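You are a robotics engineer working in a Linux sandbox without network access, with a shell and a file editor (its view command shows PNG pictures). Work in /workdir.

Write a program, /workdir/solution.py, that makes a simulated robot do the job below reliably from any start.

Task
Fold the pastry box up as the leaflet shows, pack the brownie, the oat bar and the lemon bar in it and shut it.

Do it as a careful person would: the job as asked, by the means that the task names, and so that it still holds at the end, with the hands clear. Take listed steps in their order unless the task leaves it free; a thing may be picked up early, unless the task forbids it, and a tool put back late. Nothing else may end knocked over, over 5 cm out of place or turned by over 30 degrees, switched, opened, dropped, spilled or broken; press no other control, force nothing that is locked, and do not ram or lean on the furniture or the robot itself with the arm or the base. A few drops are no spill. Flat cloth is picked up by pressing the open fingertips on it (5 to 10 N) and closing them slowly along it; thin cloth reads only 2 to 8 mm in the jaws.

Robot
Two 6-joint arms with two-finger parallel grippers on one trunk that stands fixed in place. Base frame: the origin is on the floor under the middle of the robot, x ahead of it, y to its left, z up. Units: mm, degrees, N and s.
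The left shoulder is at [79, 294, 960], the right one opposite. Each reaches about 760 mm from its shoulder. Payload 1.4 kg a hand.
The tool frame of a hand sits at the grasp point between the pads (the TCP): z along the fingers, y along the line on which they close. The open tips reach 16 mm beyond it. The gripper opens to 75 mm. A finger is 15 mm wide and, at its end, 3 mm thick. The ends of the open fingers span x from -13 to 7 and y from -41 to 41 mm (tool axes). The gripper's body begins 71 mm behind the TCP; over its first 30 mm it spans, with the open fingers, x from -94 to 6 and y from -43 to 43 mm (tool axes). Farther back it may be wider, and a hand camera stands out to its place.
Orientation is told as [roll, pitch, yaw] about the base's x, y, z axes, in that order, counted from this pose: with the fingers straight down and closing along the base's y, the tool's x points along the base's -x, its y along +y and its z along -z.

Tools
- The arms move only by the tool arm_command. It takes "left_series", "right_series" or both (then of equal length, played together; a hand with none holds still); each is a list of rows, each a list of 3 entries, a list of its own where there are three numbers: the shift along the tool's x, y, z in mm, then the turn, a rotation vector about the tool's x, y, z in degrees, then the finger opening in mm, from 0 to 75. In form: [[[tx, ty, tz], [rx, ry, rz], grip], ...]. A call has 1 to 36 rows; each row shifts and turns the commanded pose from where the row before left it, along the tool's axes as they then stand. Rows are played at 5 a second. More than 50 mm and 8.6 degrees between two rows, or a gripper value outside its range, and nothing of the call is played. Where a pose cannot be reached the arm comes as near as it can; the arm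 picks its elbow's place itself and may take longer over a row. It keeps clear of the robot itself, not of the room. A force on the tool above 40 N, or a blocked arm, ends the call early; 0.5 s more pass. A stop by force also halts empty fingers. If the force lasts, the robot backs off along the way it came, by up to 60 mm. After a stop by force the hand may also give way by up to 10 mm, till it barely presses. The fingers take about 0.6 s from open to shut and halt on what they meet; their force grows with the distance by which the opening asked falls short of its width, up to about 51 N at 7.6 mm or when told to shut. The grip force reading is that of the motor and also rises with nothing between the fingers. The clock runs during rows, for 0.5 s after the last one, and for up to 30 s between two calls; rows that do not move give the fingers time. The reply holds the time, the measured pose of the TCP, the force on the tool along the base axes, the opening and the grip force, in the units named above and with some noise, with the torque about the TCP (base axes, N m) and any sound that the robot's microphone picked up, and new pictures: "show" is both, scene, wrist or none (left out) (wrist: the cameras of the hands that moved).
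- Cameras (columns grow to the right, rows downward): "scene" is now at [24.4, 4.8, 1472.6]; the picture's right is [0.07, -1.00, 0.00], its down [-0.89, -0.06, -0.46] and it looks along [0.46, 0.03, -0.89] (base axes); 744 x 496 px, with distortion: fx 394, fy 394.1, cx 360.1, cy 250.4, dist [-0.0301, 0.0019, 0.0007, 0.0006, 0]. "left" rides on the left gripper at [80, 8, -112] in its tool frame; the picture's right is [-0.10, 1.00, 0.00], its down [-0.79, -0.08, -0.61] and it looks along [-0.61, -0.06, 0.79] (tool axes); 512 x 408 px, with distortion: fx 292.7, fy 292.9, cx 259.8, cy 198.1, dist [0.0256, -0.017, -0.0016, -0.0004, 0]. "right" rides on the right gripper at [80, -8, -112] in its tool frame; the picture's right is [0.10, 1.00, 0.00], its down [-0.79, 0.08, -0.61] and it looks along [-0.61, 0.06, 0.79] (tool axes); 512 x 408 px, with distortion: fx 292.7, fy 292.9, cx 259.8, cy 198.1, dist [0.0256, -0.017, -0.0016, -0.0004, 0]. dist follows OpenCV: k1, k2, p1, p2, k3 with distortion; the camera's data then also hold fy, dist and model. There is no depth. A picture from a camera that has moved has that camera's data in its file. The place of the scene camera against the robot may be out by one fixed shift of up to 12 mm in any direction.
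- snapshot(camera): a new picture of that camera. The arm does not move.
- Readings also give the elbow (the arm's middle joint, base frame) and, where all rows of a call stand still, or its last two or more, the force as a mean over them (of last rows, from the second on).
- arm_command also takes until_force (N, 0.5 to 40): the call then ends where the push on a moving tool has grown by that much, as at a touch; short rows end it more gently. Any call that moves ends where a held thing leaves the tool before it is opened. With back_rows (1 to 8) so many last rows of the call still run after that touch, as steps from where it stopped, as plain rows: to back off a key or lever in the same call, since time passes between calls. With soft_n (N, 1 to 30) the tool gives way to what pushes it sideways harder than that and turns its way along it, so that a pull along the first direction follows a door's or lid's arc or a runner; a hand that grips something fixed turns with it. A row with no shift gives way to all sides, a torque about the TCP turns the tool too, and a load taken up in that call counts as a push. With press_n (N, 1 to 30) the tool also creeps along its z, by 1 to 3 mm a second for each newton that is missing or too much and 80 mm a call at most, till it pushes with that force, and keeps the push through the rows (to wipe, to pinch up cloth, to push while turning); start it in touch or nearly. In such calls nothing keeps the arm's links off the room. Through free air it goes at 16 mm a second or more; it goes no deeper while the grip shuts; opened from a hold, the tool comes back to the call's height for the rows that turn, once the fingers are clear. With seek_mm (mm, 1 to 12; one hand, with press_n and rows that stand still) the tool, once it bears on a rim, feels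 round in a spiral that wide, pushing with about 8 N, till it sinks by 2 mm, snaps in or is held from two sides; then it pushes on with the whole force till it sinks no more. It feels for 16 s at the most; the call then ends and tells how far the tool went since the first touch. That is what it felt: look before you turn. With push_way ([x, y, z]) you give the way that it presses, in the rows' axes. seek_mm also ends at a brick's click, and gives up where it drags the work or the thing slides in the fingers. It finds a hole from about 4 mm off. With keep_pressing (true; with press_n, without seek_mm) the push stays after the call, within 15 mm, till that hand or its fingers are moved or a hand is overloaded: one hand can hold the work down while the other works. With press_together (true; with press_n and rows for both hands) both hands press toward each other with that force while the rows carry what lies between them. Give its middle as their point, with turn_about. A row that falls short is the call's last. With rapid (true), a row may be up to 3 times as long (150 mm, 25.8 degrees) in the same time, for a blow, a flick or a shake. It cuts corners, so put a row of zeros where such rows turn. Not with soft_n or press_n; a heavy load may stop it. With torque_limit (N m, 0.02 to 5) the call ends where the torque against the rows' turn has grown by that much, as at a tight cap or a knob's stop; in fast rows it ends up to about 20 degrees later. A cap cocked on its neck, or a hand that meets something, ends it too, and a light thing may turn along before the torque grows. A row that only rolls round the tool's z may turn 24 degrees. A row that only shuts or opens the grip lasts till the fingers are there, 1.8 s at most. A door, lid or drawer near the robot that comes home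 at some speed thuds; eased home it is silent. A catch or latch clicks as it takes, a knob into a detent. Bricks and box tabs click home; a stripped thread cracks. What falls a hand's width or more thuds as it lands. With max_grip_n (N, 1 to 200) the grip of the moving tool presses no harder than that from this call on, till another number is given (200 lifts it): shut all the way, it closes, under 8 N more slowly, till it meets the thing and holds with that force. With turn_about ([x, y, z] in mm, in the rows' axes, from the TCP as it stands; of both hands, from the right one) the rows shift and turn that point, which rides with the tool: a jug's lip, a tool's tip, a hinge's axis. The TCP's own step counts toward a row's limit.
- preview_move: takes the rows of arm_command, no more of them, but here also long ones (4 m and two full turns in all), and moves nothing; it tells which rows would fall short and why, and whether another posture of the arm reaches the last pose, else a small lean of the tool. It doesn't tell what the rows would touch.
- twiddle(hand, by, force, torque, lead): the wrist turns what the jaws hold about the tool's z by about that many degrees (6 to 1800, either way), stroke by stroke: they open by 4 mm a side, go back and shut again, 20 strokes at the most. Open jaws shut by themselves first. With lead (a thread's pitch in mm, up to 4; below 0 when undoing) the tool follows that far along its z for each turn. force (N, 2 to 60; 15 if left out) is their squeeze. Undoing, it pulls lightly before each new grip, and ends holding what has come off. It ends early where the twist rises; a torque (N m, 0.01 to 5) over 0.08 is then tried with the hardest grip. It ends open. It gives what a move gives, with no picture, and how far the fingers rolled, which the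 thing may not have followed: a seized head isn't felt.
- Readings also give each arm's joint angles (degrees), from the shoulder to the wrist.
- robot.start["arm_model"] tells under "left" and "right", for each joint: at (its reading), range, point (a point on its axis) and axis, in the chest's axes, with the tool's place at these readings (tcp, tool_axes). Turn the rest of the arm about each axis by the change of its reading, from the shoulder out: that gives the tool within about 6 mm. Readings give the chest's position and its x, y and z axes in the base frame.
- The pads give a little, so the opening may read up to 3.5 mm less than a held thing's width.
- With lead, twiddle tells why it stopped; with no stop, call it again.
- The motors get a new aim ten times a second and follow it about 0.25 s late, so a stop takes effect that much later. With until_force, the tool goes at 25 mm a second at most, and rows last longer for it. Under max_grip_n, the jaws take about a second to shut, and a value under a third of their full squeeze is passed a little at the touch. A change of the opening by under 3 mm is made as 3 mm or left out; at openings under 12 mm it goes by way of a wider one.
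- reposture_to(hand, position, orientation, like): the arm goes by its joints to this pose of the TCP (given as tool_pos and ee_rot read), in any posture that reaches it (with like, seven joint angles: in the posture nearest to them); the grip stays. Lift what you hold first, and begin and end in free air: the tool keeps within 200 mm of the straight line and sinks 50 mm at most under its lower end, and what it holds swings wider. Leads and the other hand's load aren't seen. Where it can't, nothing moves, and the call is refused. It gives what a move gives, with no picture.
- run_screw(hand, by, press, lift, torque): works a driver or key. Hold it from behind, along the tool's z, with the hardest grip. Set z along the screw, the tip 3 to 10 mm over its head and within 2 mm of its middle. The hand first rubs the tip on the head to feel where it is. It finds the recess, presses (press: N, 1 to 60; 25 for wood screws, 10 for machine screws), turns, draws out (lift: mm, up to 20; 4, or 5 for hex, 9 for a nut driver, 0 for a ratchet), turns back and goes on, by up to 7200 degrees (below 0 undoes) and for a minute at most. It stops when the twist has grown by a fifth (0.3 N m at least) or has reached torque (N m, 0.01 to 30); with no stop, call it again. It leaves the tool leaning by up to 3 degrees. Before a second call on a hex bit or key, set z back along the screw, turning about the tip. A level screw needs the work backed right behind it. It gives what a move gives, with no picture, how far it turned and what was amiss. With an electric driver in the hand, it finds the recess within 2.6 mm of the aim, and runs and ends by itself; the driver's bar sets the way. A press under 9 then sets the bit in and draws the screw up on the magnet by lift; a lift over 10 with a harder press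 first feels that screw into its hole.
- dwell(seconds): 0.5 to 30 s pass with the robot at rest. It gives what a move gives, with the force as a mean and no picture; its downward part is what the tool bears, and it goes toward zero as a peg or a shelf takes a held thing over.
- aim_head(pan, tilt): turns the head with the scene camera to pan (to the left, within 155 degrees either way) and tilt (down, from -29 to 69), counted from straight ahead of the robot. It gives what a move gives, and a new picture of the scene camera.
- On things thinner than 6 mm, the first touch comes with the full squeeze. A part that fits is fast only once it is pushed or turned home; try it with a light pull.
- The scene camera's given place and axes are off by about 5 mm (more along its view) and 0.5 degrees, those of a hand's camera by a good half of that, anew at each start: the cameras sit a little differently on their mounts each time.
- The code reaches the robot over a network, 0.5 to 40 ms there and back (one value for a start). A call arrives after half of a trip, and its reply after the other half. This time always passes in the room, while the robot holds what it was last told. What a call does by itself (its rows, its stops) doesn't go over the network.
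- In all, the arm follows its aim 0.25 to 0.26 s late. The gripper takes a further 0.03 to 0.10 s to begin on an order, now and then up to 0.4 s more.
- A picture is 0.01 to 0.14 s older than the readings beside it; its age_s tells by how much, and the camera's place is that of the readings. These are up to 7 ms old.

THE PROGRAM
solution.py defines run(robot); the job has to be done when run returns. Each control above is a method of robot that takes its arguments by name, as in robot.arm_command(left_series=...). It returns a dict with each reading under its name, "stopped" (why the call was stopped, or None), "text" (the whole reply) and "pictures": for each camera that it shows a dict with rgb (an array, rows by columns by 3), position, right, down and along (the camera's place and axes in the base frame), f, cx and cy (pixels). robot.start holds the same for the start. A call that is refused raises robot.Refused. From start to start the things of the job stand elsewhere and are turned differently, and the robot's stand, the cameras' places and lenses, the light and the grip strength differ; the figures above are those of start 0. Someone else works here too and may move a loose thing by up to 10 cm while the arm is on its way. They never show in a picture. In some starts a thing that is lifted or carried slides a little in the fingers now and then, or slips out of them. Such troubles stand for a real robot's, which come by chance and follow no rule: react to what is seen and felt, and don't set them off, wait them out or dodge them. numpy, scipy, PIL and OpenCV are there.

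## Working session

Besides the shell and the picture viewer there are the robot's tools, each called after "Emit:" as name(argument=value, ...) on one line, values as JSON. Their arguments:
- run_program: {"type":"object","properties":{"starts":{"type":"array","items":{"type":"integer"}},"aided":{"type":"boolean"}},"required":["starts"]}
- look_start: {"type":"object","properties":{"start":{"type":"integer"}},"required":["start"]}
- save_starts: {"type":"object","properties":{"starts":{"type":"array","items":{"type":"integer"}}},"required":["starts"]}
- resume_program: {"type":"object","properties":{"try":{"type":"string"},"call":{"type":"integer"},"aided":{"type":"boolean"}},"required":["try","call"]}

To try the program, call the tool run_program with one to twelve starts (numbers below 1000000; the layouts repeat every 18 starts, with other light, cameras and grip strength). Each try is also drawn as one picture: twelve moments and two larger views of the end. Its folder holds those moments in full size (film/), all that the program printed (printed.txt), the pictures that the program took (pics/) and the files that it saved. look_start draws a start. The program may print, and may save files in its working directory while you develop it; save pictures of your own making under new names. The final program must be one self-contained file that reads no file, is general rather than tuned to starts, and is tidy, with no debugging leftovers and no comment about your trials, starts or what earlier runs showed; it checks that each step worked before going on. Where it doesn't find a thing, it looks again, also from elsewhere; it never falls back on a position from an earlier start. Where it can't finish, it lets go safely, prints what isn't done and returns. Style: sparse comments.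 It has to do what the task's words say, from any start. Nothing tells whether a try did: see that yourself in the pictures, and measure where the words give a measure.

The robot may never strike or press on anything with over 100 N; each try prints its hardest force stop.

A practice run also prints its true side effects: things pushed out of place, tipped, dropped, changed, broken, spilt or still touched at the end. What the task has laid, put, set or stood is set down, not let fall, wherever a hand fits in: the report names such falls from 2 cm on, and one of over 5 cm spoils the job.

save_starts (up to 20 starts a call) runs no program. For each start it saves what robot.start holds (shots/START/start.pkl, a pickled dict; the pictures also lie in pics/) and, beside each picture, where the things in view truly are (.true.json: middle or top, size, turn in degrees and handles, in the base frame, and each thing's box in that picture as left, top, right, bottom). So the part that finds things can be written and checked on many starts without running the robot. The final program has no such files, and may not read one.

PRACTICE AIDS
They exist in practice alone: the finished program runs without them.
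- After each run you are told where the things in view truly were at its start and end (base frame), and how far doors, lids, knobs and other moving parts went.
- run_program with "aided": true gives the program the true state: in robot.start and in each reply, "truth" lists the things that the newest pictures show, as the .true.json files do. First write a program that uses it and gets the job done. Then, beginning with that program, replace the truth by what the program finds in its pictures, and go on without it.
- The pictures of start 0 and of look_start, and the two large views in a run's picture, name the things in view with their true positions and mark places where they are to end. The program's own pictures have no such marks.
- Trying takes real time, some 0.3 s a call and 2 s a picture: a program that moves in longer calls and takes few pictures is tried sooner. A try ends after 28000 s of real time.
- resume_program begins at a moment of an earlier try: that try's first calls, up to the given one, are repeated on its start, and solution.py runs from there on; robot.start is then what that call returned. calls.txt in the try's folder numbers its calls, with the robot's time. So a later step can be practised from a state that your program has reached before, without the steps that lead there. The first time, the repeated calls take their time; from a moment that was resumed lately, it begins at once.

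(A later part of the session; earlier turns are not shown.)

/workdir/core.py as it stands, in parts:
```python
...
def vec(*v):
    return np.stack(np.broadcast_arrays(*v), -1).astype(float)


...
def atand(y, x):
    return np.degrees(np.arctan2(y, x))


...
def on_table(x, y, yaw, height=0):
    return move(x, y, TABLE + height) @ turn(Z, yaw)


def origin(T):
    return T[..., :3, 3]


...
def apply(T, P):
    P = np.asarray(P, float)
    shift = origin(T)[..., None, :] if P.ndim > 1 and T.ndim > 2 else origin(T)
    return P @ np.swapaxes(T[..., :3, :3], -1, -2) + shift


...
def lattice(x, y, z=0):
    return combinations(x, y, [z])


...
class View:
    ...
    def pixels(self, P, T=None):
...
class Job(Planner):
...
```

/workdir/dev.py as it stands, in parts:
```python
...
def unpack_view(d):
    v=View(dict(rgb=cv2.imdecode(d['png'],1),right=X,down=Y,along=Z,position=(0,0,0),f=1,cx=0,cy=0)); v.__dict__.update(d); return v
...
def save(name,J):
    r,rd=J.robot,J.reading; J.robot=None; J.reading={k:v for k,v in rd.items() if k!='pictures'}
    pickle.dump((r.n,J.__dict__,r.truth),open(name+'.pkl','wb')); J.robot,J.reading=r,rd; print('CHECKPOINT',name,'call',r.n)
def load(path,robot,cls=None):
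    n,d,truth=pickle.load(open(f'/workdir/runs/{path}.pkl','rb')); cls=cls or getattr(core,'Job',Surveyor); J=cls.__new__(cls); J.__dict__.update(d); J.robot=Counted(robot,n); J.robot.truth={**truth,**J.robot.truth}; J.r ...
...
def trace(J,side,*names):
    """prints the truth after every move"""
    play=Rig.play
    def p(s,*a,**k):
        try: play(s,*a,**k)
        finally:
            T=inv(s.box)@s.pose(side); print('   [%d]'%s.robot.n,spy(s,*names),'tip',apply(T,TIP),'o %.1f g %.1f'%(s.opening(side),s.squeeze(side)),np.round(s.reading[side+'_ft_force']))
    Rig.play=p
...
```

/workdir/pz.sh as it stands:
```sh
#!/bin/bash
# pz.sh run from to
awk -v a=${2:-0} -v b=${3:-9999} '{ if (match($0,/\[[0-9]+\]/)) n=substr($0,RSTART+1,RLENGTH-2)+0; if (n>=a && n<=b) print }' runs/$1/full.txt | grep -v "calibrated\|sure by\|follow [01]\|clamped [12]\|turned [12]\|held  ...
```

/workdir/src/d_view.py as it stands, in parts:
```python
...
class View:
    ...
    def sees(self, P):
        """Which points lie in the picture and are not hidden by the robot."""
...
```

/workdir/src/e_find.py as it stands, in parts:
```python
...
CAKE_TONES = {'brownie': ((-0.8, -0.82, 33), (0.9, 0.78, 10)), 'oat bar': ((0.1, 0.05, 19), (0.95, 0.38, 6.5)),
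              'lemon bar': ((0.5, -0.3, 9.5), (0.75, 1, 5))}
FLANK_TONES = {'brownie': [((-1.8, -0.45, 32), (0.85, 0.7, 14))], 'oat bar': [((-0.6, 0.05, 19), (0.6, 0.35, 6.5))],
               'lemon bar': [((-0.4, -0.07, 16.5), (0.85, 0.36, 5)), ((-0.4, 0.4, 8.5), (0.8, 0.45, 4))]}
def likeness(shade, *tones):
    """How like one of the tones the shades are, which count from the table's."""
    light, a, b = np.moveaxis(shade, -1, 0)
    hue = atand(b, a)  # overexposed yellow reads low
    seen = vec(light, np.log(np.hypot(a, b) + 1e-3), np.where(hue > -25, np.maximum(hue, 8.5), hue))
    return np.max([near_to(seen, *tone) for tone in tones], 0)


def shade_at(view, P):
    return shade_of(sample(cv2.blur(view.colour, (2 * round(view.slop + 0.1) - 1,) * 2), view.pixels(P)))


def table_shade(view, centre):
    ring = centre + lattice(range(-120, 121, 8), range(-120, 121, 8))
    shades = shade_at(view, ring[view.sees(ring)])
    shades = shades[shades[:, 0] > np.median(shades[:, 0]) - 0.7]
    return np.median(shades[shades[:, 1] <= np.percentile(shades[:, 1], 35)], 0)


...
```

Emit:
resume_program(try="111_start306", call=58)

```text
start 306: the program ran to its end; ended at 504 s after 201 calls; force stops 0; side effects: bake lemon is still touched; picture: runs/114_start306/film.png
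truly, at the start (base frame, mm): pastry box middle [336.0, 138.0, 741.0], turned 28.0 degrees; brownie middle [632.0, -76.0, 752.0], turned -35.0 degrees; pastry box inside top [336.0, 139.0, 743.0], turned 28.0 degrees; oat bar middle [499.0, -116.0, 751.0], turned -102.0 degrees; lemon bar middle [603.0, 98.0, 750.0], turned 63.0 degrees; pastry box left front ear middle [288.0, -26.0, 741.0], turned to -0.0 degrees (shut 90.0, open 0.0); pastry box inner wall middle [422.0, -27.0, 741.0], turned to -0.0 degrees (shut 90.0, open 0.0); pastry box wall top middle [408.0, 0.0, 741.0], turned to -0.0 degrees (shut 90.0, open 0.0); pastry box left side middle [231.0, 82.0, 741.0], turned to 0.0 degrees (shut 90.0, open 0.0); pastry box back wall middle [279.0, 248.0, 741.0], turned to -0.0 degrees (shut 90.0, open 0.0); pastry box front wall middle [394.0, 27.0, 741.0], turned to -0.0 degrees (shut 90.0, open 0.0); pastry box left back ear middle [174.0, 191.0, 741.0], turned to 0.0 degrees (shut 90.0, open 0.0); pastry box right side middle [442.0, 193.0, 741.0], turned to 0.0 degrees (shut 90.0, open 0.0); pastry box right back ear middle [385.0, 301.0, 741.0], turned to 0.0 degrees (shut 90.0, open 0.0); pastry box lid middle [224.0, 353.0, 741.0], turned to 0.0 degrees (shut 90.0, open 0.0); pastry box right front ear middle [499.0, 84.0, 741.0], turned to -0.0 degrees (shut 90.0, open 0.0)
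truly, at the end (base frame, mm): pastry box middle [336.0, 138.0, 741.0], turned 28.0 degrees; brownie middle [632.0, -76.0, 752.0], turned -35.0 degrees; lemon bar middle [624.0, 114.0, 751.0], turned 49.0 degrees; pastry box right front ear middle [499.0, 84.0, 741.0], turned to -0.0 degrees (shut 90.0, open 0.0); pastry box right side middle [442.0, 193.0, 741.0], turned to 0.0 degrees (shut 90.0, open 0.0); pastry box inner wall middle [422.0, -27.0, 741.0], turned to -0.0 degrees (shut 90.0, open 0.0); pastry box wall top middle [408.0, 0.0, 741.0], turned to -0.0 degrees (shut 90.0, open 0.0); pastry box front wall middle [394.0, 27.0, 741.0], turned to -0.0 degrees (shut 90.0, open 0.0); takeaway cup middle [788.0, 173.0, 796.0], turned -45.0 degrees; lid middle [789.0, 174.0, 856.0], turned -45.0 degrees; pastry box right back ear middle [385.0, 301.0, 741.0], turned to 0.0 degrees (shut 90.0, open 0.0); takeaway cup middle [873.0, 88.0, 796.0], turned 35.0 degrees; lid middle [872.0, 90.0, 856.0], turned 35.0 degrees; takeaway cup middle [863.0, 247.0, 796.0], turned -5.0 degrees; box leaflet middle [572.0, 465.0, 873.0], turned -46.0 degrees; lid middle [863.0, 249.0, 856.0], turned -5.0 degrees
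truly, parts that move: pastry box left front ear turns from 90 (shut) to 0 (open) degrees: -0 at the start, -0 to -0 on the way, -0 at the end; pastry box inner wall turns from 90 (shut) to 0 (open) degrees: -0 at the start, -0 to -0 on the way, -0 at the end; pastry box wall top turns from 90 (shut) to 0 (open) degrees: -0 at the start, -0 to -0 on the way, -0 at the end; pastry box left side turns from 90 (shut) to 0 (open) degrees: 0 at the start, 0 to 0 on the way, 0 at the end; pastry box back wall turns from 90 (shut) to 0 (open) degrees: -0 at the start, -0 to -0 on the way, -0 at the end; pastry box front wall turns from 90 (shut) to 0 (open) degrees: -0 at the start, -0 to -0 on the way, -0 at the end; pastry box left back ear turns from 90 (shut) to 0 (open) degrees: 0 at the start, 0 to 0 on the way, 0 at the end; pastry box right side turns from 90 (shut) to 0 (open) degrees: 0 at the start, 0 to 0 on the way, 0 at the end
shut 2 75 40.7/3.9 40.6/3.5 40.5/4.1 40.5/4.1 41.4/3.2 41.7/3.1 42.4/2.5 42.6/2.0 40.5/3.8 40.5/4.2 41.2/3.8 41.7/3.2 40.6/3.7 40.7/3.7 40.7/4.0 40.6/3.9 40.6/3.6 40.6/4.3 40.5/3.7 41.2/2.4 42.5/1.6 41.2/2.8 42.6/1.2 41.2/2.8 42.6/1.4 40.4/3.8 42.6/2.0 40.5/4.1 39.3/4.2 42.4/1.8
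shut 1 58 42.7/1.4 42.1/1.8 43.3/1.0 42.6/1.7 42.1/2.1 42.4/1.9 42.7/2.0 42.9/1.4 43.1/1.4 42.4/1.6 42.7/1.2 42.1/1.8 43.3/1.0 42.6/1.5 42.1/1.5
shut 2 52 40.0/2.6 39.9/3.6 42.4/1.7 42.6/1.3 42.1/2.2 40.0/4.0 39.9/3.6 42.4/2.0 42.6/2.0 39.6/3.9 42.1/1.4 40.1/3.2 42.4/1.7 40.3/3.5 42.6/1.1 42.1/1.9 42.4/1.7 42.7/1.3 42.2/2.0 40.1/3.7 42.4/1.4 42.7/1.3 42.2/1.8 40.1/3.3 42.4/1.7 42.7/1.5 39.6/3.9 42.2/1.3 42.5/1.1 42.0/1.7
shut 2.5 58 42.4/1.4 39.4/4.4 39.5/3.9 39.5/3.8 39.5/3.4 42.2/2.4 40.1/3.4 40.1/3.4 40.1/3.2 38.2/5.9 39.3/3.8 39.4/3.8 39.4/4.4 39.5/3.6 42.0/1.8 40.9/4.2 42.2/1.4 40.0/3.8 39.2/4.4 39.2/3.6 39.0/3.3 39.0/3.5 39.0/4.2 38.9/3.9 38.9/3.5
```

```bash
cd /workdir; ls -ld --time-style=full-iso runs/111_start330 runs/110_start215 runs/114_start306; ./pz.sh 111_start315 470 1100 170 | head -90
```

```text
drwxr-xr-x 4 agent agent 4096 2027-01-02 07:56:05.809110746 +0000 runs/110_start215
drwxr-xr-x 4 agent agent 4096 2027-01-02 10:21:58.345479914 +0000 runs/111_start330
drwxr-xr-x 4 agent agent 4096 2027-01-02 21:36:50.819187819 +0000 runs/114_start306
[471] slide 20 (381 91 y71) 14
 [484] stopped row 5 (right hand): the force on the tool passed its limit at 40 N 
[486] TROUBLE stopped in row 5 (right hand): the force on the tool passed its limit at 40 N 
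[495] obs (380 109 y73) 229/311
[495] Ear ffront ear left [ 1. 0. 147. 14.] 7.8
[516] obs (380 109 y72) 284/370 ffront ear 86>86 (85) fside 89>89 (89)
[516] place 4 10 23 9 (404 19 y31)
[516] slide 40 (404 19 y31) 8.9
[531] rubbed {left=7.4 right=10} {left=1.2 right=-1.4}
[537] obs (404 30 y40) 362/365 fside 89>89 (88) nside 88>88 (88)
[537] slide 9 (404 19 y31) 22
[548] rubbed {left=7.4 right=12} {left=-0.7 right=2.3}
[554] obs (405 23 y34) 371/376 fside 89>89 (88) nside 88>88 (88)
[554] Ear nback ear left [ 1. 0. 90. 0.] 25
[575] obs (405 23 y34) 453/461 nback ear 50>50 (50) nside 88>89 (88)
[575] place 4 10 15 7 (338 20 y25)
[575] slide 17 (338 20 y25) 22
[587] rubbed {left=2.0 right=12} {left=-4.1 right=0.4}
[592] obs (347 25 y28) 239/328 fside 89>82 (88) nside 89>89 (88)
[592] Ear nback ear left [ -1. 0. 152. 0.] 2.7
[613] obs (347 25 y28) 373/497 nback ear 89>89 (88) nside 89>89 (89)
[613] Lift front wall right [0. 1. 0.] 24
[620] squeezed 3.4
[636] obs (350 20 y27) 259/386 front 41>46 (49)
[636] Lock inner wall right [60. 1. 22.] 17
[650] pressed (12, 26) 26 
[653] pressed (20, 6) 8.6 
[654] pressed (28, 19) 18 
[655] pressed (20, 6) 8.8 
 [656] heard click, click
[656] pressed (29, 14) 13 click, click
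[657] pressed (0, 24) 24 click, click
[663] obs (350 22 y27) 410/489
[663] Seat front wall left [ 0. -90. 0.] 25
[669] seated 8.6 27
[674] obs (350 22 y27) 461/515
[674] place 3 6 16 7 (444 51 y41)
[674] drag right 24 24 (444 51 y41)
[679] wall 8.6
[687] obs (445 50 y41) 418/423
[687] Raise back wall left [40. -1. 12.] 16
[692] wall 8.6
[709] obs (447 46 y40) 513/628 back 37>37 (38) lid 8>9 (8)
[709] Wing nwing left [ 12. 0. 160.] 20
[714] wall 8.6
[733] obs (451 43 y40) 732/763 back 37>35 (37) lid 9>9 (8) nwing 89>88 (93)
[733] Seat front wall right [-30. 90. 0.] 25
[738] seated 8.1 32
[743] obs (451 43 y40) 602/670 back 35>34 (37) lid 9>10 (8)
[743] Wing fwing left [ 12. 12. 160.] 25
[748] wall 8.8
[765] obs (457 40 y40) 783/849 back 34>36 (36) lid 10>7 (8) fwing 89>86 (92)
[765] place 4 4 22 12 (392 -18 y11)
[765] drag right 30 30 (392 -18 y11)
[770] wall 8.6
[777] obs (395 -17 y12) 408/502 back 36>34 (35) lid 7>8 (7)
[777] Flap flap left [-30. -1. 0. 0.3] 25
[780] aim [0.9 3.3] 67 [0.6 1.6] 53
[782] wall 8.6
[784] sure 1.9 0.0 333 339
[801] obs (395 -19 y11) 579/684 back 15>7 (6) flap 77>79 (76)
[801] Seat front wall right [ 0. 90. 0.] 25
[806] seated 3.6 23
[811] obs (395 -19 y11) 529/650
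[811] Raise back wall left [-40. -1. -12.] 25
[816] wall 8.8
[831] obs (397 -20 y11) 493/699 back 37>40 (39) lid 8>8 (9)
[831] Seat front wall right [ 0. 90. 0.] 25
[836] seated 3.8 23
[841] obs (397 -20 y11) 573/675 back 40>39 (39) lid 8>9 (9)
[841] carry oat bar left (231 512 y-15) (437 -49 3 y11) [-2.6 0. 4.5] 24
[844] close oat bar (231 512 y-15) [ 0.2 -0.4 0. ] 0.9 1.0 true [234. 508.] -16
[846] gripped 45 5.4
[855] obs (398 -20 y11) 464/529 back 39>38 (39) lid 9>10 (9)
[855] carry lemon bar left (146 564 y-15) (349 10 3 y-168) [11. -0. 4.5] 0.0
[857] close lemon bar (137 601 y-60) [-8.8 36 0. ] 0.0 1.0 true [200. 476.] 160
[857] TROUBLE the lemon bar has been moved
[858] obs (398 -20 y11) 462/531 back 38>37 (39) lid 10>11 (9)
[858] cake lemon bar (197 479 y-19) 0.3 0.7 true [200. 476.] 160
[859] cake lemon bar (199 480 y-22) 0.3 0.7 true [200. 476.] 160
[860] cake lemon bar (197 478 y-16) 0.3 0.7 true [200. 476.] 160
[861] cake lemon bar (197 480 y-17) 0.2 0.7 true [200. 476.] 160
[862] cake lemon bar (412 -68 y-39) 0.2 1.0 true [200. 476.] 160
[863] cake lemon bar (199 480 y-22) 0.3 0.7 true [200. 476.] 160
[866] cake lemon bar (197 483 y-20) 0.3 0.7 true [200. 476.] 160
[866] TROUBLE cannot find the lemon bar
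[867] obs (398 -21 y11) 464/531 back 37>36 (39) lid 11>13 (9)
[867] cake lemon bar (198 479 y-22) 0.3 0.7 true [200. 476.] 160
[868] cake lemon bar (199 481 y-22) 0.3 0.7 true [200. 476.] 160
[869] cake lemon bar (199 480 y-21) 0.3 0.7 true [200. 476.] 160
```

```bash
cd /workdir; cat src/g_survey.py
```

```text
# ---------------------------------------------------------------- calibration on the flat blank

def finger_tip(view, guess):
    """The pixel of a dark fingertip that points up in the picture, in front of the card."""
    u, v = np.round(guess).astype(int)
    patch = cv2.GaussianBlur(view.rgb[v - 22:v + 30, u - 26:u + 27, 0].astype(np.float32), (0, 0), 0.6)
    bright, dark = np.median(patch[:20]), np.percentile(patch[-10:], 8)
    if dark > 0.65 * bright:
        return None
    cover = np.clip((bright - patch) / (bright - dark), 0, 1)
    solid = cv2.morphologyEx((cover > 0.5).astype(np.uint8), cv2.MORPH_OPEN, np.ones((3, 3), np.uint8))
    _, labels = cv2.connectedComponents(solid)
    low = labels[-1][labels[-1] > 0]
    if not len(low):
        return None
    finger = labels == np.bincount(low).argmax()
    top = np.flatnonzero(finger.any(1))[0]
    cover *= cv2.dilate(finger.astype(np.uint8), np.ones((5, 5), np.uint8))
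    width = cover.sum(1)
    if not 4 < top < 38 or width[top + 3] > 12:
        return None
    row = np.interp(2.5, np.maximum.accumulate(width[top - 3:top + 4]), np.arange(top - 3, top + 4))
    rows = slice(top, top + 3)
    column = (cover[rows] * np.arange(53)).sum() / cover[rows].sum()
    return vec(u - 26 + column, v - 22 + row)


def see_tips(hand, view, T, opening):
    """Fingertips that stand out against the card; T is the camera's pose in the box frame."""
    seen = []
    for point in [vec(6, 0, 16)] if opening < 4 else [vec(6, s * (opening / 2 + 0.9), 16) for s in (1, -1)]:
        guess = view.pixels(point, hand.lens)
        pixel = finger_tip(view, guess)
        around = view.rays(guess + lattice((-28, 0, 28), (-24, 0, 28))[:, :2], T)
        if pixel is not None and np.isfinite(card_distance(origin(T), around, {})).sum() > 7:
            seen.append((view, point, pixel))
    return seen


def fit_arm(hand):
    """Fits the arm's errors to its shots (read pose, camera's pose, whitening) and tips (view, point, pixel)."""
    if not hand.shots:
        return np.inf
    read, seen, whiten = (np.array(column) for column in zip(*hand.shots))

    def errors(x):
        hand.adopt(x)
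        poses = whiten @ twist(inv(seen) @ hand.true(read) @ hand.mount)[..., None]
        pixels = [(view.pixels(point, hand.mount) - pixel) / 0.8 for view, point, pixel in hand.tips]
        return np.concatenate([poses.ravel(), *pixels, x / hand.SPREAD])

    fit = least_squares(errors, hand.errors, loss='soft_l1', f_scale=3, x_scale=hand.SPREAD, max_nfev=10)
    hand.adopt(fit.x)
    return np.median(abs(fit.fun[:6 * len(read)]))


class Moved(Failed):
    pass


class Surveyor(Mover):
    """Finds the things in the room and calibrates the cameras and arms on the blank."""
    lost_at = vec(550, 0, TABLE)

    def survey(self):
        views = [self.view('scene')]
        rests = {'left': tip_at(vec(250, 380, 950), 15), 'right': tip_at(vec(200, -170, 950), 43)}
        for side in SIDE:
            self.fly(side, rests[side], 0)
        views = [self.turn_head(pan, 58) for pan in (40, 0)][::-1] + views
        self.eye = views[0].T
        for _ in range(3):
            self.map_room(views)
            self.clear_view(self.workspace())
            views = [self.look('scene')] + views
            if self.calibrate_head(views[0]):
                break
        else:
            raise Failed('could not find the blank')
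        self.map_room(views)
        self.calibrate(8, 4)
        self.anchor([self.look('scene')] + views)
        self.calibrated_at = self.box

    def workspace(self):
        return apply(self.table, lattice(np.arange(-350, 541, 45), np.arange(20, 440, 45)))

    def clear_view(self, points):
        points = points[~CHEST.hides(origin(self.eye), points)]
        for side in SIDE:
            if side not in self.busy and len(points):
                self.stand_aside(side, points)

    def map_room(self, views):
        for view in views:
            view.T = self.head_shift @ view.told @ self.head_error
        self.box, self.last_view = find_box(views, {}), views[0]
        self.table, self.leaflet, self.greys['scene'] = find_room(views, self.box)
        self.blocks = furniture(self.table) + [leaflet_block(self.leaflet)]
        self.cakes = {}
        self.see_cakes(views)

    def card_on_ray(self, view, P):
        """How far beyond each point the view's ray through it meets the card."""
        eye, P = apply(inv(self.box), origin(view.T)), apply(inv(self.box), P)
        return card_distance(eye, unit(P - eye), self.angles) - norm(P - eye)

    def missing(self):
        return [name for name in CAKES if name not in self.cakes and name not in self.packed]

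    def see_cakes(self, views, camera='scene'):
        """Forgets the cakes that the first view shows to be gone, and looks for all that are missing."""
        def in_tray(P):
            return (abs(apply(inv(self.box), P)[..., :2]) < 85).all(-1)

        def possible(P):
            Q = apply(inv(self.table), P)
            ok = (abs(Q[..., 0]) < TABLE_SIZE[0] / 2) & (Q[..., 1] > 0) & (Q[..., 1] < 520) | in_tray(P)
            ok &= ~self.blocks[-1].hides(origin(views[0].T), P, 10)
            ok[ok] = self.card_on_ray(views[0], P[ok]) > 0
            return ok

        doubted, grey = [], self.greys[camera]
        for name, T in self.all_cakes().items():
            if self.gone(views[0], name, grey, T):
                if name in self.packed:
                    doubted.append(name)
                else:
                    self.lose(name)
        for name in self.missing() + doubted:
            view, guess = spot_cake(views, name, grey, possible)
            T, shown, seen = self.trace(view, name, grey, guess, (8, 8, 50))
            self.note('cake', name, T, shown, seen)
            if shown < (0.65 if name in doubted else max(0.3, 0.45 * seen)):
                continue
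            if in_tray(origin(T)) and locked(self.angles):
                self.packed[name] = inv(self.box) @ up(CARD) @ T
            else:
                self.cakes[name] = T
                self.packed.pop(name, None)

    def trace(self, view, name, grey, guess, spread):
        def hidden(P):
            behind = self.card_on_ray(view, P) < 0
            if self.load:
                side, held, grip = self.load
                behind |= cake_block(held, self.pose(side) @ inv(grip)).hides(origin(view.T), P, 8)
            return behind

        return fit_cake(view, name, grey, guess, spread, hidden)

    def gone(self, view, name, grey, T):
        now, shown, seen = self.trace(view, name, grey, T, (5, 5, 10))
        if seen > 0.6 and (shown < 0.4 * seen or apart(now, T)[0] > 14): self.note('gone', name, now, shown, seen)
        return seen > 0.6 and (shown < 0.4 * seen or apart(now, T)[0] > 14 + 8 * (view.read is not None))

    def lose(self, name):
        self.lost_at = origin(self.cakes.pop(name))

    def seek_cakes(self):
        """Looks round for cakes that are missing, first where one was lost, then where the arms have hidden the table."""
        points = self.workspace()
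        points = points[~CHEST.hides(origin(self.eye), points, 10)]
        unseen = np.ones(len(points), bool)
        for attempt, pan in enumerate((0, 0, 35, -35, 0)):
            if self.missing():
                near = unseen & (norm(points - self.lost_at) < 160)
                wanted = near if attempt < 2 and near.any() else unseen
                self.clear_view(points[wanted] if wanted.any() else points)
                view = self.turn_head(pan, 58)
                self.see_cakes([view])
                unseen &= ~view.sees(points)
        self.turn_head(0, 58)
        for side in SIDE:
            if self.missing():
                self.peer(side, self.lost_at)
        if self.missing():
            raise Failed(f'cannot find the {self.missing()[0]}')

    def peer(self, side, point):
        """Looks for cakes round a point with a hand's camera, if it gets near enough."""
        hand = self.hands[side]
        T, centres = self.poses_to_see(side, point + lattice(range(-120, 121, 40), range(-120, 121, 40)))
        cost = norm(centres - point) - (T[:, 2, 3] - TABLE) / 2 + self.whim(len(T)) * 5
        if len(T):
            self.stand_aside(OTHER[side], avoid=hand.spheres(T[cost.argmin()], 75))
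            self.fly(side, T[cost.argmin()], 75)
            view = self.look(side)
            self.greys[side] = table_shade(view, centres[cost.argmin()])
            self.see_cakes([view], side)

    def observe(self, loose=None, views=(), guesses=()):
        """Finds the box anew, with the loose angles (name: how far off it may be); views are hand pictures of it."""
        def fit(guess, anew):
            angles = {**self.angles, **guess}
            box = find_box(views, angles, self.box) if anew else self.box
            for name, spread in loose.items():
                angles = best_angles(views, box, angles, name, spread)
            return fit_box(views, box, angles, loose, reaches=(12, 8, 5, 3, 3))

        loose, free = loose or {}, ('back', 'lid') if locked(self.angles) else (*SIDES, 'front', 'inner')
        if self.angles.get('back', 0) > 20:
            loose = {'back': 3, 'lid': 1.5, **loose}
        for attempt in range(4):
            self.clear_view(apply(self.box, surface(self.angles, 60)) if attempt < 2 else self.workspace())
            views = [self.look('scene'), *(views if attempt == 0 else ())]
            box, angles, agree, expected = max((fit(guess, attempt) for guess in ({}, *guesses)), key=lambda found: found[2] - found[3] / 2)
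            self.note('observe', box, {n: angles[n] for n in loose}, agree, expected, views)
            if agree > max(40, 0.55 * expected):
                self.box, self.angles, self.last_view = box, angles, views[0]
                self.see_cakes(views[:1])
                return
            if attempt:
                loose = {**loose, **{name: max(loose.get(name, 0), 7) for name in free if self.angles.get(name, 0) > 5}}
        raise Failed('lost sight of the box')

    def compare(self):
        """A new view, the box's shift since it was last seen, and how many edge points that both show agree now and agreed then."""
        view = self.look('scene')
        views = copy.copy(view), copy.copy(self.last_view)
        views[0].arms = views[1].arms = view.arms + self.last_view.arms
        (now, _, agree, _), (then, _, expected, _) = map(self.check, views)
        return view, now @ inv(then), agree, expected

    def check(self, view):
        return fit_box([view], self.box, self.angles, spread=(4, 4, 1), reaches=(8, 5, 3, 3))

    def follow(self):
        """Takes in a small shift of the box, as a pressing finger may make."""
        view, shift, agree, expected = self.compare()
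        self.note('follow', *apart(shift @ self.box, self.box), agree, expected)
        if agree > max(80, 0.75 * expected):
            self.box, self.last_view = shift @ self.box, view

    def has_come_to(self, changes, loose):
        """In the middle of a step: whether the box is as it should be by now."""
        box, angles, agree, expected = fit_box([self.look('scene')], self.box, {**self.angles, **changes}, loose, (4, 4, 1), (12, 8, 5, 3, 3))
        self.note('hold on', *apart(box, self.box), {n: angles[n] for n in loose}, agree, expected)
        return expected < 80 or agree > 0.5 * expected and apart(box, self.box)[0] < 12

    def make_sure(self, side):
        """Raises if the box is no longer where it was last seen; where the arms hide it, that hand's camera tells."""
        view, shift, agree, expected = self.compare()
        distance, angle = apart(shift @ self.box, self.box)
        moved = agree < 0.5 * expected or distance > 3 or angle > 1.2
        self.note('sure', distance, angle, agree, expected)
        if expected < 40:
            _, _, agree, expected = self.check(self.look(side))
            self.note('sure by hand', agree, expected)
            moved = agree < 0.25 * expected - 8
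        if moved:
            raise Moved('the box has been moved')
        return view

    def take_aim(self, side):
        """Corrects a hand by where its camera sees the box: in some postures the arm's model is millimetres off."""
        view = self.look(side)
        T, tip = inv(self.box) @ view.T, apply(inv(self.box) @ self.pose(side), TIP)
        starts = [(0, 0)] + [(7 * cosd(a), 7 * sind(a)) for a in range(0, 360, 60)]
        fits = [fit_shift(view, T, self.angles, tip, start) for start in starts]
        shift, agree = fits[np.argmax([agree - (norm(shift) / 5) ** 2 - 5 * any(start) for (shift, agree), start in zip(fits, starts)])]
        self.note('aim', shift, agree, fits[0], view)
        if agree > 13 and norm(shift) > 2.5:
            self.hands[side].shift(self.box[:3, :2] @ shift[:2])

    def calibrate_head(self, view):
        """Fits the scene camera's error and the blank's place to one picture of the blank."""
        box = find_box([view], {})
        T, whiten, count = locate_camera(view, inv(box) @ view.T, {}, (4, 3))

        def errors(x):
            seen = box @ move(x[0], x[1], 0) @ turn(Z, x[2]) @ T
            return np.r_[whiten @ twist(inv(seen) @ view.told @ nudge(x[3:])), x[3:] / (7, 7, 9, 0.5, 0.5, 0.5)]

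        if count >= 120:
            self.head_error = nudge(least_squares(errors, np.zeros(9)).x[3:])
        return count >= 120

    def poses_to_see(self, side, centres):
        """Free poses from which a hand's camera looks at one of the centres, and that centre."""
        swivel, pitch, roll, height = np.array([(0, 0, 0, 70), (55, 0, 0, 70), (-55, 0, 0, 70), (0, 35, 0, 70), (30, 10, 28, 70),
                                                (-30, 10, -28, 70), (0, 18, 0, 85), (35, 25, -20, 85), (-35, 25, 20, 85),
                                                (0, 38, 0, 150), (25, 35, -15, 150), (-25, 35, 15, 150)]).T
        R = attitude(heading(side, centres[:, None]) + swivel, pitch, roll)
        ray = apply(R, vec(-0.35, 0, 0.94))
        camera = centres[:, None] + ray * ((height + 120) / ray[..., 2])[..., None]
        T = (frame(camera) @ R @ move(-80, 0, 112)).reshape(-1, 4, 4)
        free = (self.margin(side, T, 75, self.box, self.angles, tips=True) > 24) & (self.hands[side].joints(T)[:, 1] > -20)
        return T[free], np.repeat(centres, len(height), 0)[free]

    def calibration_poses(self, side, count):
        """Poses from which a hand's camera sees much of the blank, as different as may be."""
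        centres = apply(self.box, lattice((-50, 0, 50), range(-150, 231, 55)))
        T, _ = self.poses_to_see(side, centres[centres[:, 0] > 215])
        q = self.hands[side].joints(T) * (2, 2, 1, 1, 1, 0.5)
        far = norm(origin(T) - origin(self.box)) / 5 + (T[:, 2, 3] - TABLE) / 3
        chosen = list(far.argsort()[:1])
        while len(chosen) < min(count, len(T)):
            chosen.append((norm(q[:, None] - q[chosen]).min(1) - 0.5 * far).argmax())
        return T[sorted(set(chosen), key=lambda i: q[i, 5])]

    def calibrate(self, count, tips):
        """Takes so many pictures of the blank with each hand and fits the arm to all that it has taken."""
        for side in SIDE:
            hand = self.hands[side]
            for attempt in range(4):
                earlier, before = list(hand.shots), self.box
                misfit = self.take_shots(side, count + attempt)
                self.observe()
                distance, angle = apart(before, self.box)
                self.note('calibrated', side, len(hand.shots), len(hand.tips), misfit, hand.errors)
                if distance > 1.5 or angle > 0.4 or misfit > 1.2:
                    hand.shots = earlier
                    hand.adopt(0 * hand.errors)
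                    fit_arm(hand)
                elif len(hand.shots) - len(earlier) > count / 2 and len(hand.tips) >= tips:
                    break
            else:
                raise Failed(f'could not calibrate the {side} arm')

    def take_shots(self, side, count):
        hand, misfit = self.hands[side], np.inf
        poses = self.calibration_poses(side, count)
        self.stand_aside(OTHER[side], avoid=hand.spheres(poses, 75))
        for i, pose in enumerate(poses[self.free_margin(side, poses, 75) > 12]):
            self.fly(side, pose, 75 * (i % 2))
            view = self.look(side)
            guesses = [(0, 0)] if hand.shots else [(0, 0), (4, 0), (-4, 0), (0, 4), (0, -4)]
            T, whiten, points = max((locate_camera(view, inv(self.box) @ view.T @ turn(X, a) @ turn(Y, b), self.angles) for a, b in guesses),
                                    key=lambda found: found[2])
            if points >= 60:
                hand.shots.append((view.read, self.box @ T, whiten))
                hand.tips += see_tips(hand, view, T, self.opening(side))
                misfit = fit_arm(hand)
        return misfit

    def anchor(self, views):
        """Moves the scene camera's frame onto the robot's, as the arms tell it."""
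        shift = np.mean([hand.errors[10:12] for hand in self.hands.values()], 0)
        self.head_shift = move(*-shift, 0)
        for hand in self.hands.values():
            hand.adopt(np.r_[hand.errors[:10], hand.errors[10:12] - shift, hand.errors[12:]])
            hand.shots = [(read, self.head_shift @ seen, whiten) for read, seen, whiten in hand.shots]
        self.map_room(views)

    def note(self, *words):
        pass
```

```bash
cd /workdir; sed -n '/^def likeness/,$p' src/e_find.py; grep -n "CAKE_TONES\|FLANK_TONES" src/*.py | head -4; python3 - <<'E'
from dev import *
d=pickle.load(open('runs/111_start315/obs_0858.pkl','rb')); v=unpack_view(d['views'][0])
im=cv2.cvtColor(v.rgb,cv2.COLOR_RGB2BGR) if False else v.rgb
from PIL import Image
p=v.pixels(vec(200,476,750)); print(p)
a=Image.fromarray(v.rgb); c=a.crop((int(p[0])-60,int(p[1])-60,int(p[0])+60,int(p[1])+60)).resize((496,496),Image.BICUBIC)
W=Image.new('RGB',(744+496,496)); W.paste(a,(0,0)); W.paste(c,(744,0)); W.save('v/a.png')
E
```

```text
def likeness(shade, *tones):
    """How like one of the tones the shades are, which count from the table's."""
    light, a, b = np.moveaxis(shade, -1, 0)
    hue = atand(b, a)  # overexposed yellow reads low
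    seen = vec(light, np.log(np.hypot(a, b) + 1e-3), np.where(hue > -25, np.maximum(hue, 8.5), hue))
    return np.max([near_to(seen, *tone) for tone in tones], 0)


def shade_at(view, P):
    return shade_of(sample(cv2.blur(view.colour, (2 * round(view.slop + 0.1) - 1,) * 2), view.pixels(P)))


def table_shade(view, centre):
    ring = centre + lattice(range(-120, 121, 8), range(-120, 121, 8))
    shades = shade_at(view, ring[view.sees(ring)])
    shades = shades[shades[:, 0] > np.median(shades[:, 0]) - 0.7]
    return np.median(shades[shades[:, 1] <= np.percentile(shades[:, 1], 35)], 0)


def spot_cake(views, name, grey, allowed):
    """The place that is most like a cake among the allowed ones, and the view that shows it best."""
    plan = Plan(views, 0.7 * CAKES[name][2])
    like = likeness(plan.shade - grey, CAKE_TONES[name]) * plan.seen * allowed(plan.points)
    blob = cv2.blur(like, (9, 9)) - 0.7 * cv2.blur(like, (31, 31))
    centre = plan.points[np.unravel_index(blob.argmax(), blob.shape)]
    view = max(views, key=lambda v: v.sees(centre + lattice((-35, 0, 35), (-35, 0, 35))).sum())
    return view, on_table(*centre[:2], 0)


def fit_cake(view, name, grey, guess, spread, behind):
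    """Lays a cake's silhouette over its colour near the guess; behind tells which points the card hides.

    Gives the pose of its foot, how well the silhouette stands out, and the share of it that is in view.
    """
    half, eye = (CAKES[name] - (1, 1, 2)) / 2, origin(view.T)
    centre = apply(guess, Z * half[2])
    across = attitude(atand(*(centre - eye)[1::-1]), np.degrees(np.arccos(unit(eye - centre)[2])))
    P = apply(frame(centre) @ across, lattice(np.arange(-70, 71, 2), np.arange(-70, 71, 2)))
    P = P[norm(P - centre) < 71]
    ahead = P + (P - eye) * np.minimum((centre[2] - P[:, 2:]) / np.minimum(P[:, 2:] - eye[2], -1), 0)
    seen = view.sees(ahead) & ~behind(ahead)
    like = likeness(shade_at(view, P) - grey, CAKE_TONES[name], *FLANK_TONES[name])

    def pose(x):
        return guess @ move(x[..., 0], x[..., 1], 0) @ turn(Z, x[..., 2])

    def inside(x, half=half, middle=half[2]):
        block = inv(pose(x) @ up(middle + x[:, 3]))
        start = apply(block, eye)[:, None]
        way = apply(block, P) - start + 1e-9
        a, b = (-half - start) / way, (half - start) / way
        return np.clip((np.maximum(a, b).min(-1) - np.minimum(a, b).max(-1)) * norm(way) / 4 + 0.5, 0, 1)

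    def score(x):
        top = inside(x, half * (1, 1, 0) + 0.5 * Z, 2 * half[2] - 0.5)
        return inside(x) @ worth - gloss * top @ np.minimum(worth, 0) - ((x / spread) ** 2) @ (1, 1, 1, 4)

    # Seen from low down, the top mirrors the room and need not show its colour.
    gloss = np.interp(unit(eye - centre)[2], (0.35, 0.55), (0.9, 0))
    worth, spread = (like - 0.35) * seen, vec(*spread, 2.5)
    x, _ = search(score, np.zeros(4), spread, 60, 20)
    (fitted, guessed), wider = inside(np.array([x, 0 * x])), inside(x[None], half + (12, 12, 3))[0]
    fitted, guessed, ring = (area / (area.sum() + 1e-9) for area in (fitted, guessed, wider - fitted))
    return pose(x), (fitted - ring) @ (like * seen), max(fitted @ seen, guessed @ seen)
src/e_find.py:244:CAKE_TONES = {'brownie': ((-0.8, -0.82, 33), (0.9, 0.78, 10)), 'oat bar': ((0.1, 0.05, 19), (0.95, 0.38, 6.5)),
src/e_find.py:246:FLANK_TONES = {'brownie': [((-1.8, -0.45, 32), (0.85, 0.7, 14))], 'oat bar': [((-0.6, 0.05, 19), (0.6, 0.35, 6.5))],
src/e_find.py:272:    like = likeness(plan.shade - grey, CAKE_TONES[name]) * plan.seen * allowed(plan.points)
src/e_find.py:291:    like = likeness(shade_at(view, P) - grey, CAKE_TONES[name], *FLANK_TONES[name])
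[145.6 359. ]
```

View /workdir/v/a.png

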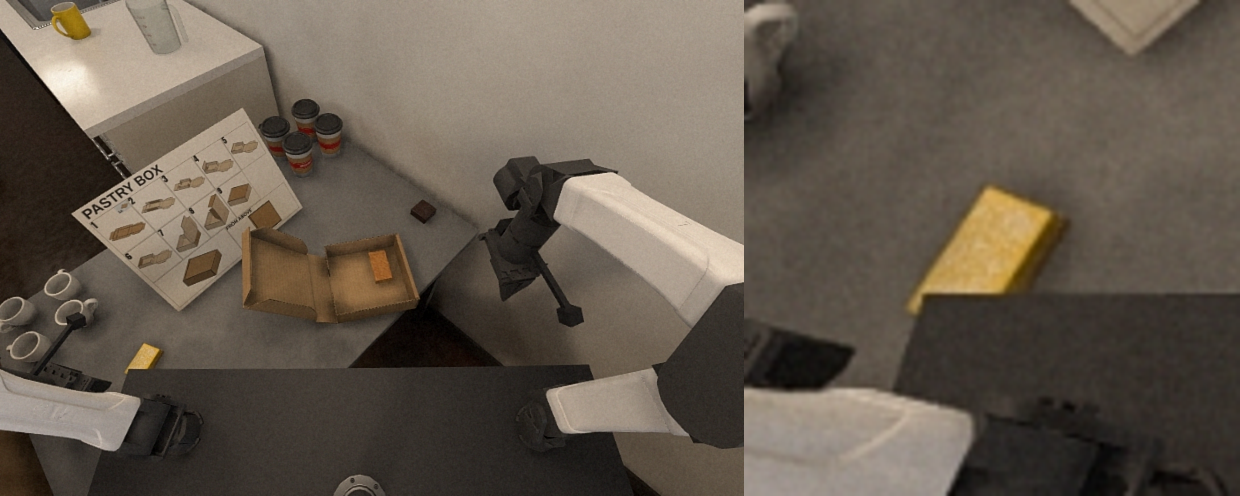

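```bash
cd /workdir; sed -n 236,252p src/e_find.py; cat src/d_view.py | sed -n 1,86p | grep -n "def \|slop" ; cat > t4.py <<'E'
from dev import *
n,d,t=pickle.load(open('runs/111_start315/ck0855.pkl','rb')); J=core.Job.__new__(core.Job); J.__dict__.update(d)
o=pickle.load(open('runs/111_start315/obs_0858.pkl','rb')); v=unpack_view(o['views'][0])
g=J.greys['scene']; print(J.greys)
T=on_table(197,479,-19)
P=apply(T,lattice((-25,-10,5,20,30),(-12,0,12))+21*Z)
np.set_printoptions(precision=2)
s=shade_at(v,P)-g
print(np.c_[P[:,:2],s[:,0],np.log(np.hypot(s[:,1],s[:,2])),atand(s[:,2],s[:,1]),likeness(s,CAKE_TONES['lemon bar'],*FLANK_TONES['lemon bar']),v.sees(P)])
print(J.trace(v,'lemon bar',g,T,(8,8,50)))
print(table_shade(v,origin(T)))
E
python3 t4.py; grep -n "lemon" runs/111_start315/full.txt | sed -n 1,30p | cut -c1-120
```

```text
        scores = table_score(x, 18)
        found.append((scores.max(), *x[scores.argmax()]))
    table = on_table(*search(table_score, max(found)[1:], (12, 12, 2), 150)[0])
    x, _ = search(lambda y: whiteness(foot(y), face[depth < 30]) @ np.sign(depth[depth < 30]), vec(0, 440, 0), (70, 45, 9), 400, 14)
    return table, foot(x), grey


# Against the table's grey: brightness, logarithm of the saturation and hue, then their tolerances.
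CAKE_TONES = {'brownie': ((-0.8, -0.82, 33), (0.9, 0.78, 10)), 'oat bar': ((0.1, 0.05, 19), (0.95, 0.38, 6.5)),
              'lemon bar': ((0.5, -0.3, 9.5), (0.75, 1, 5))}
FLANK_TONES = {'brownie': [((-1.8, -0.45, 32), (0.85, 0.7, 14))], 'oat bar': [((-0.6, 0.05, 19), (0.6, 0.35, 6.5))],
               'lemon bar': [((-0.4, -0.07, 16.5), (0.85, 0.36, 5)), ((-0.4, 0.4, 8.5), (0.8, 0.45, 4))]}


def likeness(shade, *tones):
    """How like one of the tones the shades are, which count from the table's."""
    light, a, b = np.moveaxis(shade, -1, 0)
4:    """A picture with its lens. T is the camera's pose, good to slop pixels; arms may hide things."""
6:    def __init__(self, picture):
17:        self.arms, self.read, self.slop = [], None, 1
19:    def pixels(self, P, T=None):
30:    def rays(self, uv, T=None):
34:    def inside(self, uv, border=5):
37:    def sees(self, P):
46:def hidden_by(centres, eye, P):
54:def sample(image, uv):
65:    def __init__(self, views, height=0):
76:    def cells(self, P):
79:    def read(self, image, P):
83:def shade_of(colour):
{'scene': array([4.6, 0.2, 0.1]), 'left': array([4.3, 0.2, 0.1]), 'right': array([4.4, 0.2, 0.1])}
[[169.46 475.79  -0.53  -4.09  61.5    0.     0.  ]
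 [173.36 487.14  -0.47  -1.54  23.76   0.     0.  ]
 [177.27 498.49   0.35  -0.7   10.53   0.97   0.  ]
 [183.64 470.91   0.75  -0.66  11.81   0.9    0.  ]
 [187.54 482.26   0.7   -0.56  11.24   0.97   0.  ]
 [191.45 493.6    0.66  -0.66  11.79   0.93   0.  ]
 [197.82 466.03   0.74  -0.38  11.08   0.98   0.  ]
 [201.73 477.37   0.75  -0.74  11.48   0.9    0.  ]
 [205.63 488.72   0.67  -0.51  11.06   0.98   0.  ]
 [212.   461.14   0.75  -0.97  13.41   0.5    1.  ]
 [215.91 472.49   0.74  -0.7   12.51   0.82   1.  ]
 [219.82 483.83   0.74  -0.71  10.84   0.94   1.  ]
 [221.46 457.89   0.64  -0.33  10.11   1.     1.  ]
 [225.37 469.23   0.66  -0.41  10.49   1.     1.  ]
 [229.27 480.58   0.67  -0.43  11.04   0.99   1.  ]]
(array([[  0.93,   0.37,   0.  , 197.12],
       [ -0.37,   0.93,   0.  , 480.03],
       [  0.  ,   0.  ,   1.  , 740.  ],
       [  0.  ,   0.  ,   0.  ,   1.  ]]), np.float64(0.2644439058665959), np.float64(0.31631960029615447))
[4.58 0.23 0.1 ]
3:[6] cake lemon bar (685.3 91.6 0 y60.1) 0.9 1.0 true [681.  84.] 59.0
6:[8] cake lemon bar (685.9 92.9 0 y59.2) 0.9 1.0 true [681.  84.] 59.0
13:[55] cake lemon bar (686.3 93.6 0 y59.1) 0.9 1.0 true [681.  84.] 59.0
14:[55] carry lemon bar left (686.3 93.6 0 y59.1) (618.5 119.5 0 y134.6) [0.  8.5 5. ] 50.0
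15:[57] close lemon bar (680.3 92.7 0 y59.9) [-6.  -0.9  0. ] 0.9 1.0 true [681.  84.] 59.0
19:[63] TROUBLE the lemon bar is not in the hand
23:[70] cake lemon bar (569.9 17.9 0 y-71.9) 0.3 0.9 true [695.  78.] 77.0
24:[73] cake lemon bar (700.1 85.7 0 y-104.8) 0.9 1.0 true [695.  78.] 77.0
25:[74] carry lemon bar left (700.1 85.7 0 y-104.8) (618.5 119.5 0 y-45.4) [-0.  -8.5  5. ] 50.0
26:[76] close lemon bar (697.4 83.6 0 y-108.5) [-2.7 -2.2  0. ] 0.8 1.0 true [695.  78.] 77.0
48:[166] carry lemon bar left (618.5 119.5 0 y-45.4) (635.3 102.4 0 y-15.4) [0.5 0.  4.5] 33.0
49:[168] close lemon bar (612.9 113.0 0 y-45.8) [-5.6 -6.6  0. ] 0.9 1.0 true [615. 105.] 134.0
109:[456] carry lemon bar left (635.3 102.4 0 y-15.4) (146.6 564.3 0 y-15.4) [0.5 0.  4.5] 33.0
110:[460] close lemon bar (634.0 102.3 0 y-15.8) [-1.3 -0.1  0. ] 0.9 1.0 true [636.  96.] 164.0
209:[855] carry lemon bar left (146.6 564.3 0 y-15.4) (349.7 10.1 3 y-168.1) [11.  -0.   4.5] 0.0
210:[857] close lemon bar (137.8 601.2 0 y-60.0) [-8.8 36.9  0. ] 0.0 1.0 true [200. 476.] 160.0
211:[857] TROUBLE the lemon bar has been moved
213:[858] cake lemon bar (197.8 479.9 0 y-19.2) 0.3 0.7 true [200. 476.] 160.0
214:[859] cake lemon bar (199.1 480.4 0 y-22.3) 0.3 0.7 true [200. 476.] 160.0
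215:[860] cake lemon bar (197.9 478.2 0 y-16.3) 0.3 0.7 true [200. 476.] 160.0
216:[861] cake lemon bar (197.2 480.7 0 y-17.7) 0.2 0.7 true [200. 476.] 160.0
217:[862] cake lemon bar (412.4 -68.1 0 y-39.5) 0.2 1.0 true [200. 476.] 160.0
218:[863] cake lemon bar (199.0 480.1 0 y-22.3) 0.3 0.7 true [200. 476.] 160.0
219:[866] cake lemon bar (197.0 483.8 0 y-20.0) 0.3 0.7 true [200. 476.] 160.0
220:[866] TROUBLE cannot find the lemon bar
222:[867] cake lemon bar (198.7 479.9 0 y-22.0) 0.3 0.7 true [200. 476.] 160.0
223:[868] cake lemon bar (199.8 481.2 0 y-22.2) 0.3 0.7 true [200. 476.] 160.0
224:[869] cake lemon bar (199.0 480.2 0 y-21.5) 0.3 0.7 true [200. 476.] 160.0
225:[870] cake lemon bar (197.8 480.2 0 y-17.4) 0.2 0.6 true [200. 476.] 160.0
226:[871] cake lemon bar (411.8 -62.0 0 y-5.3) 0.1 1.0 true [200. 476.] 160.0
```

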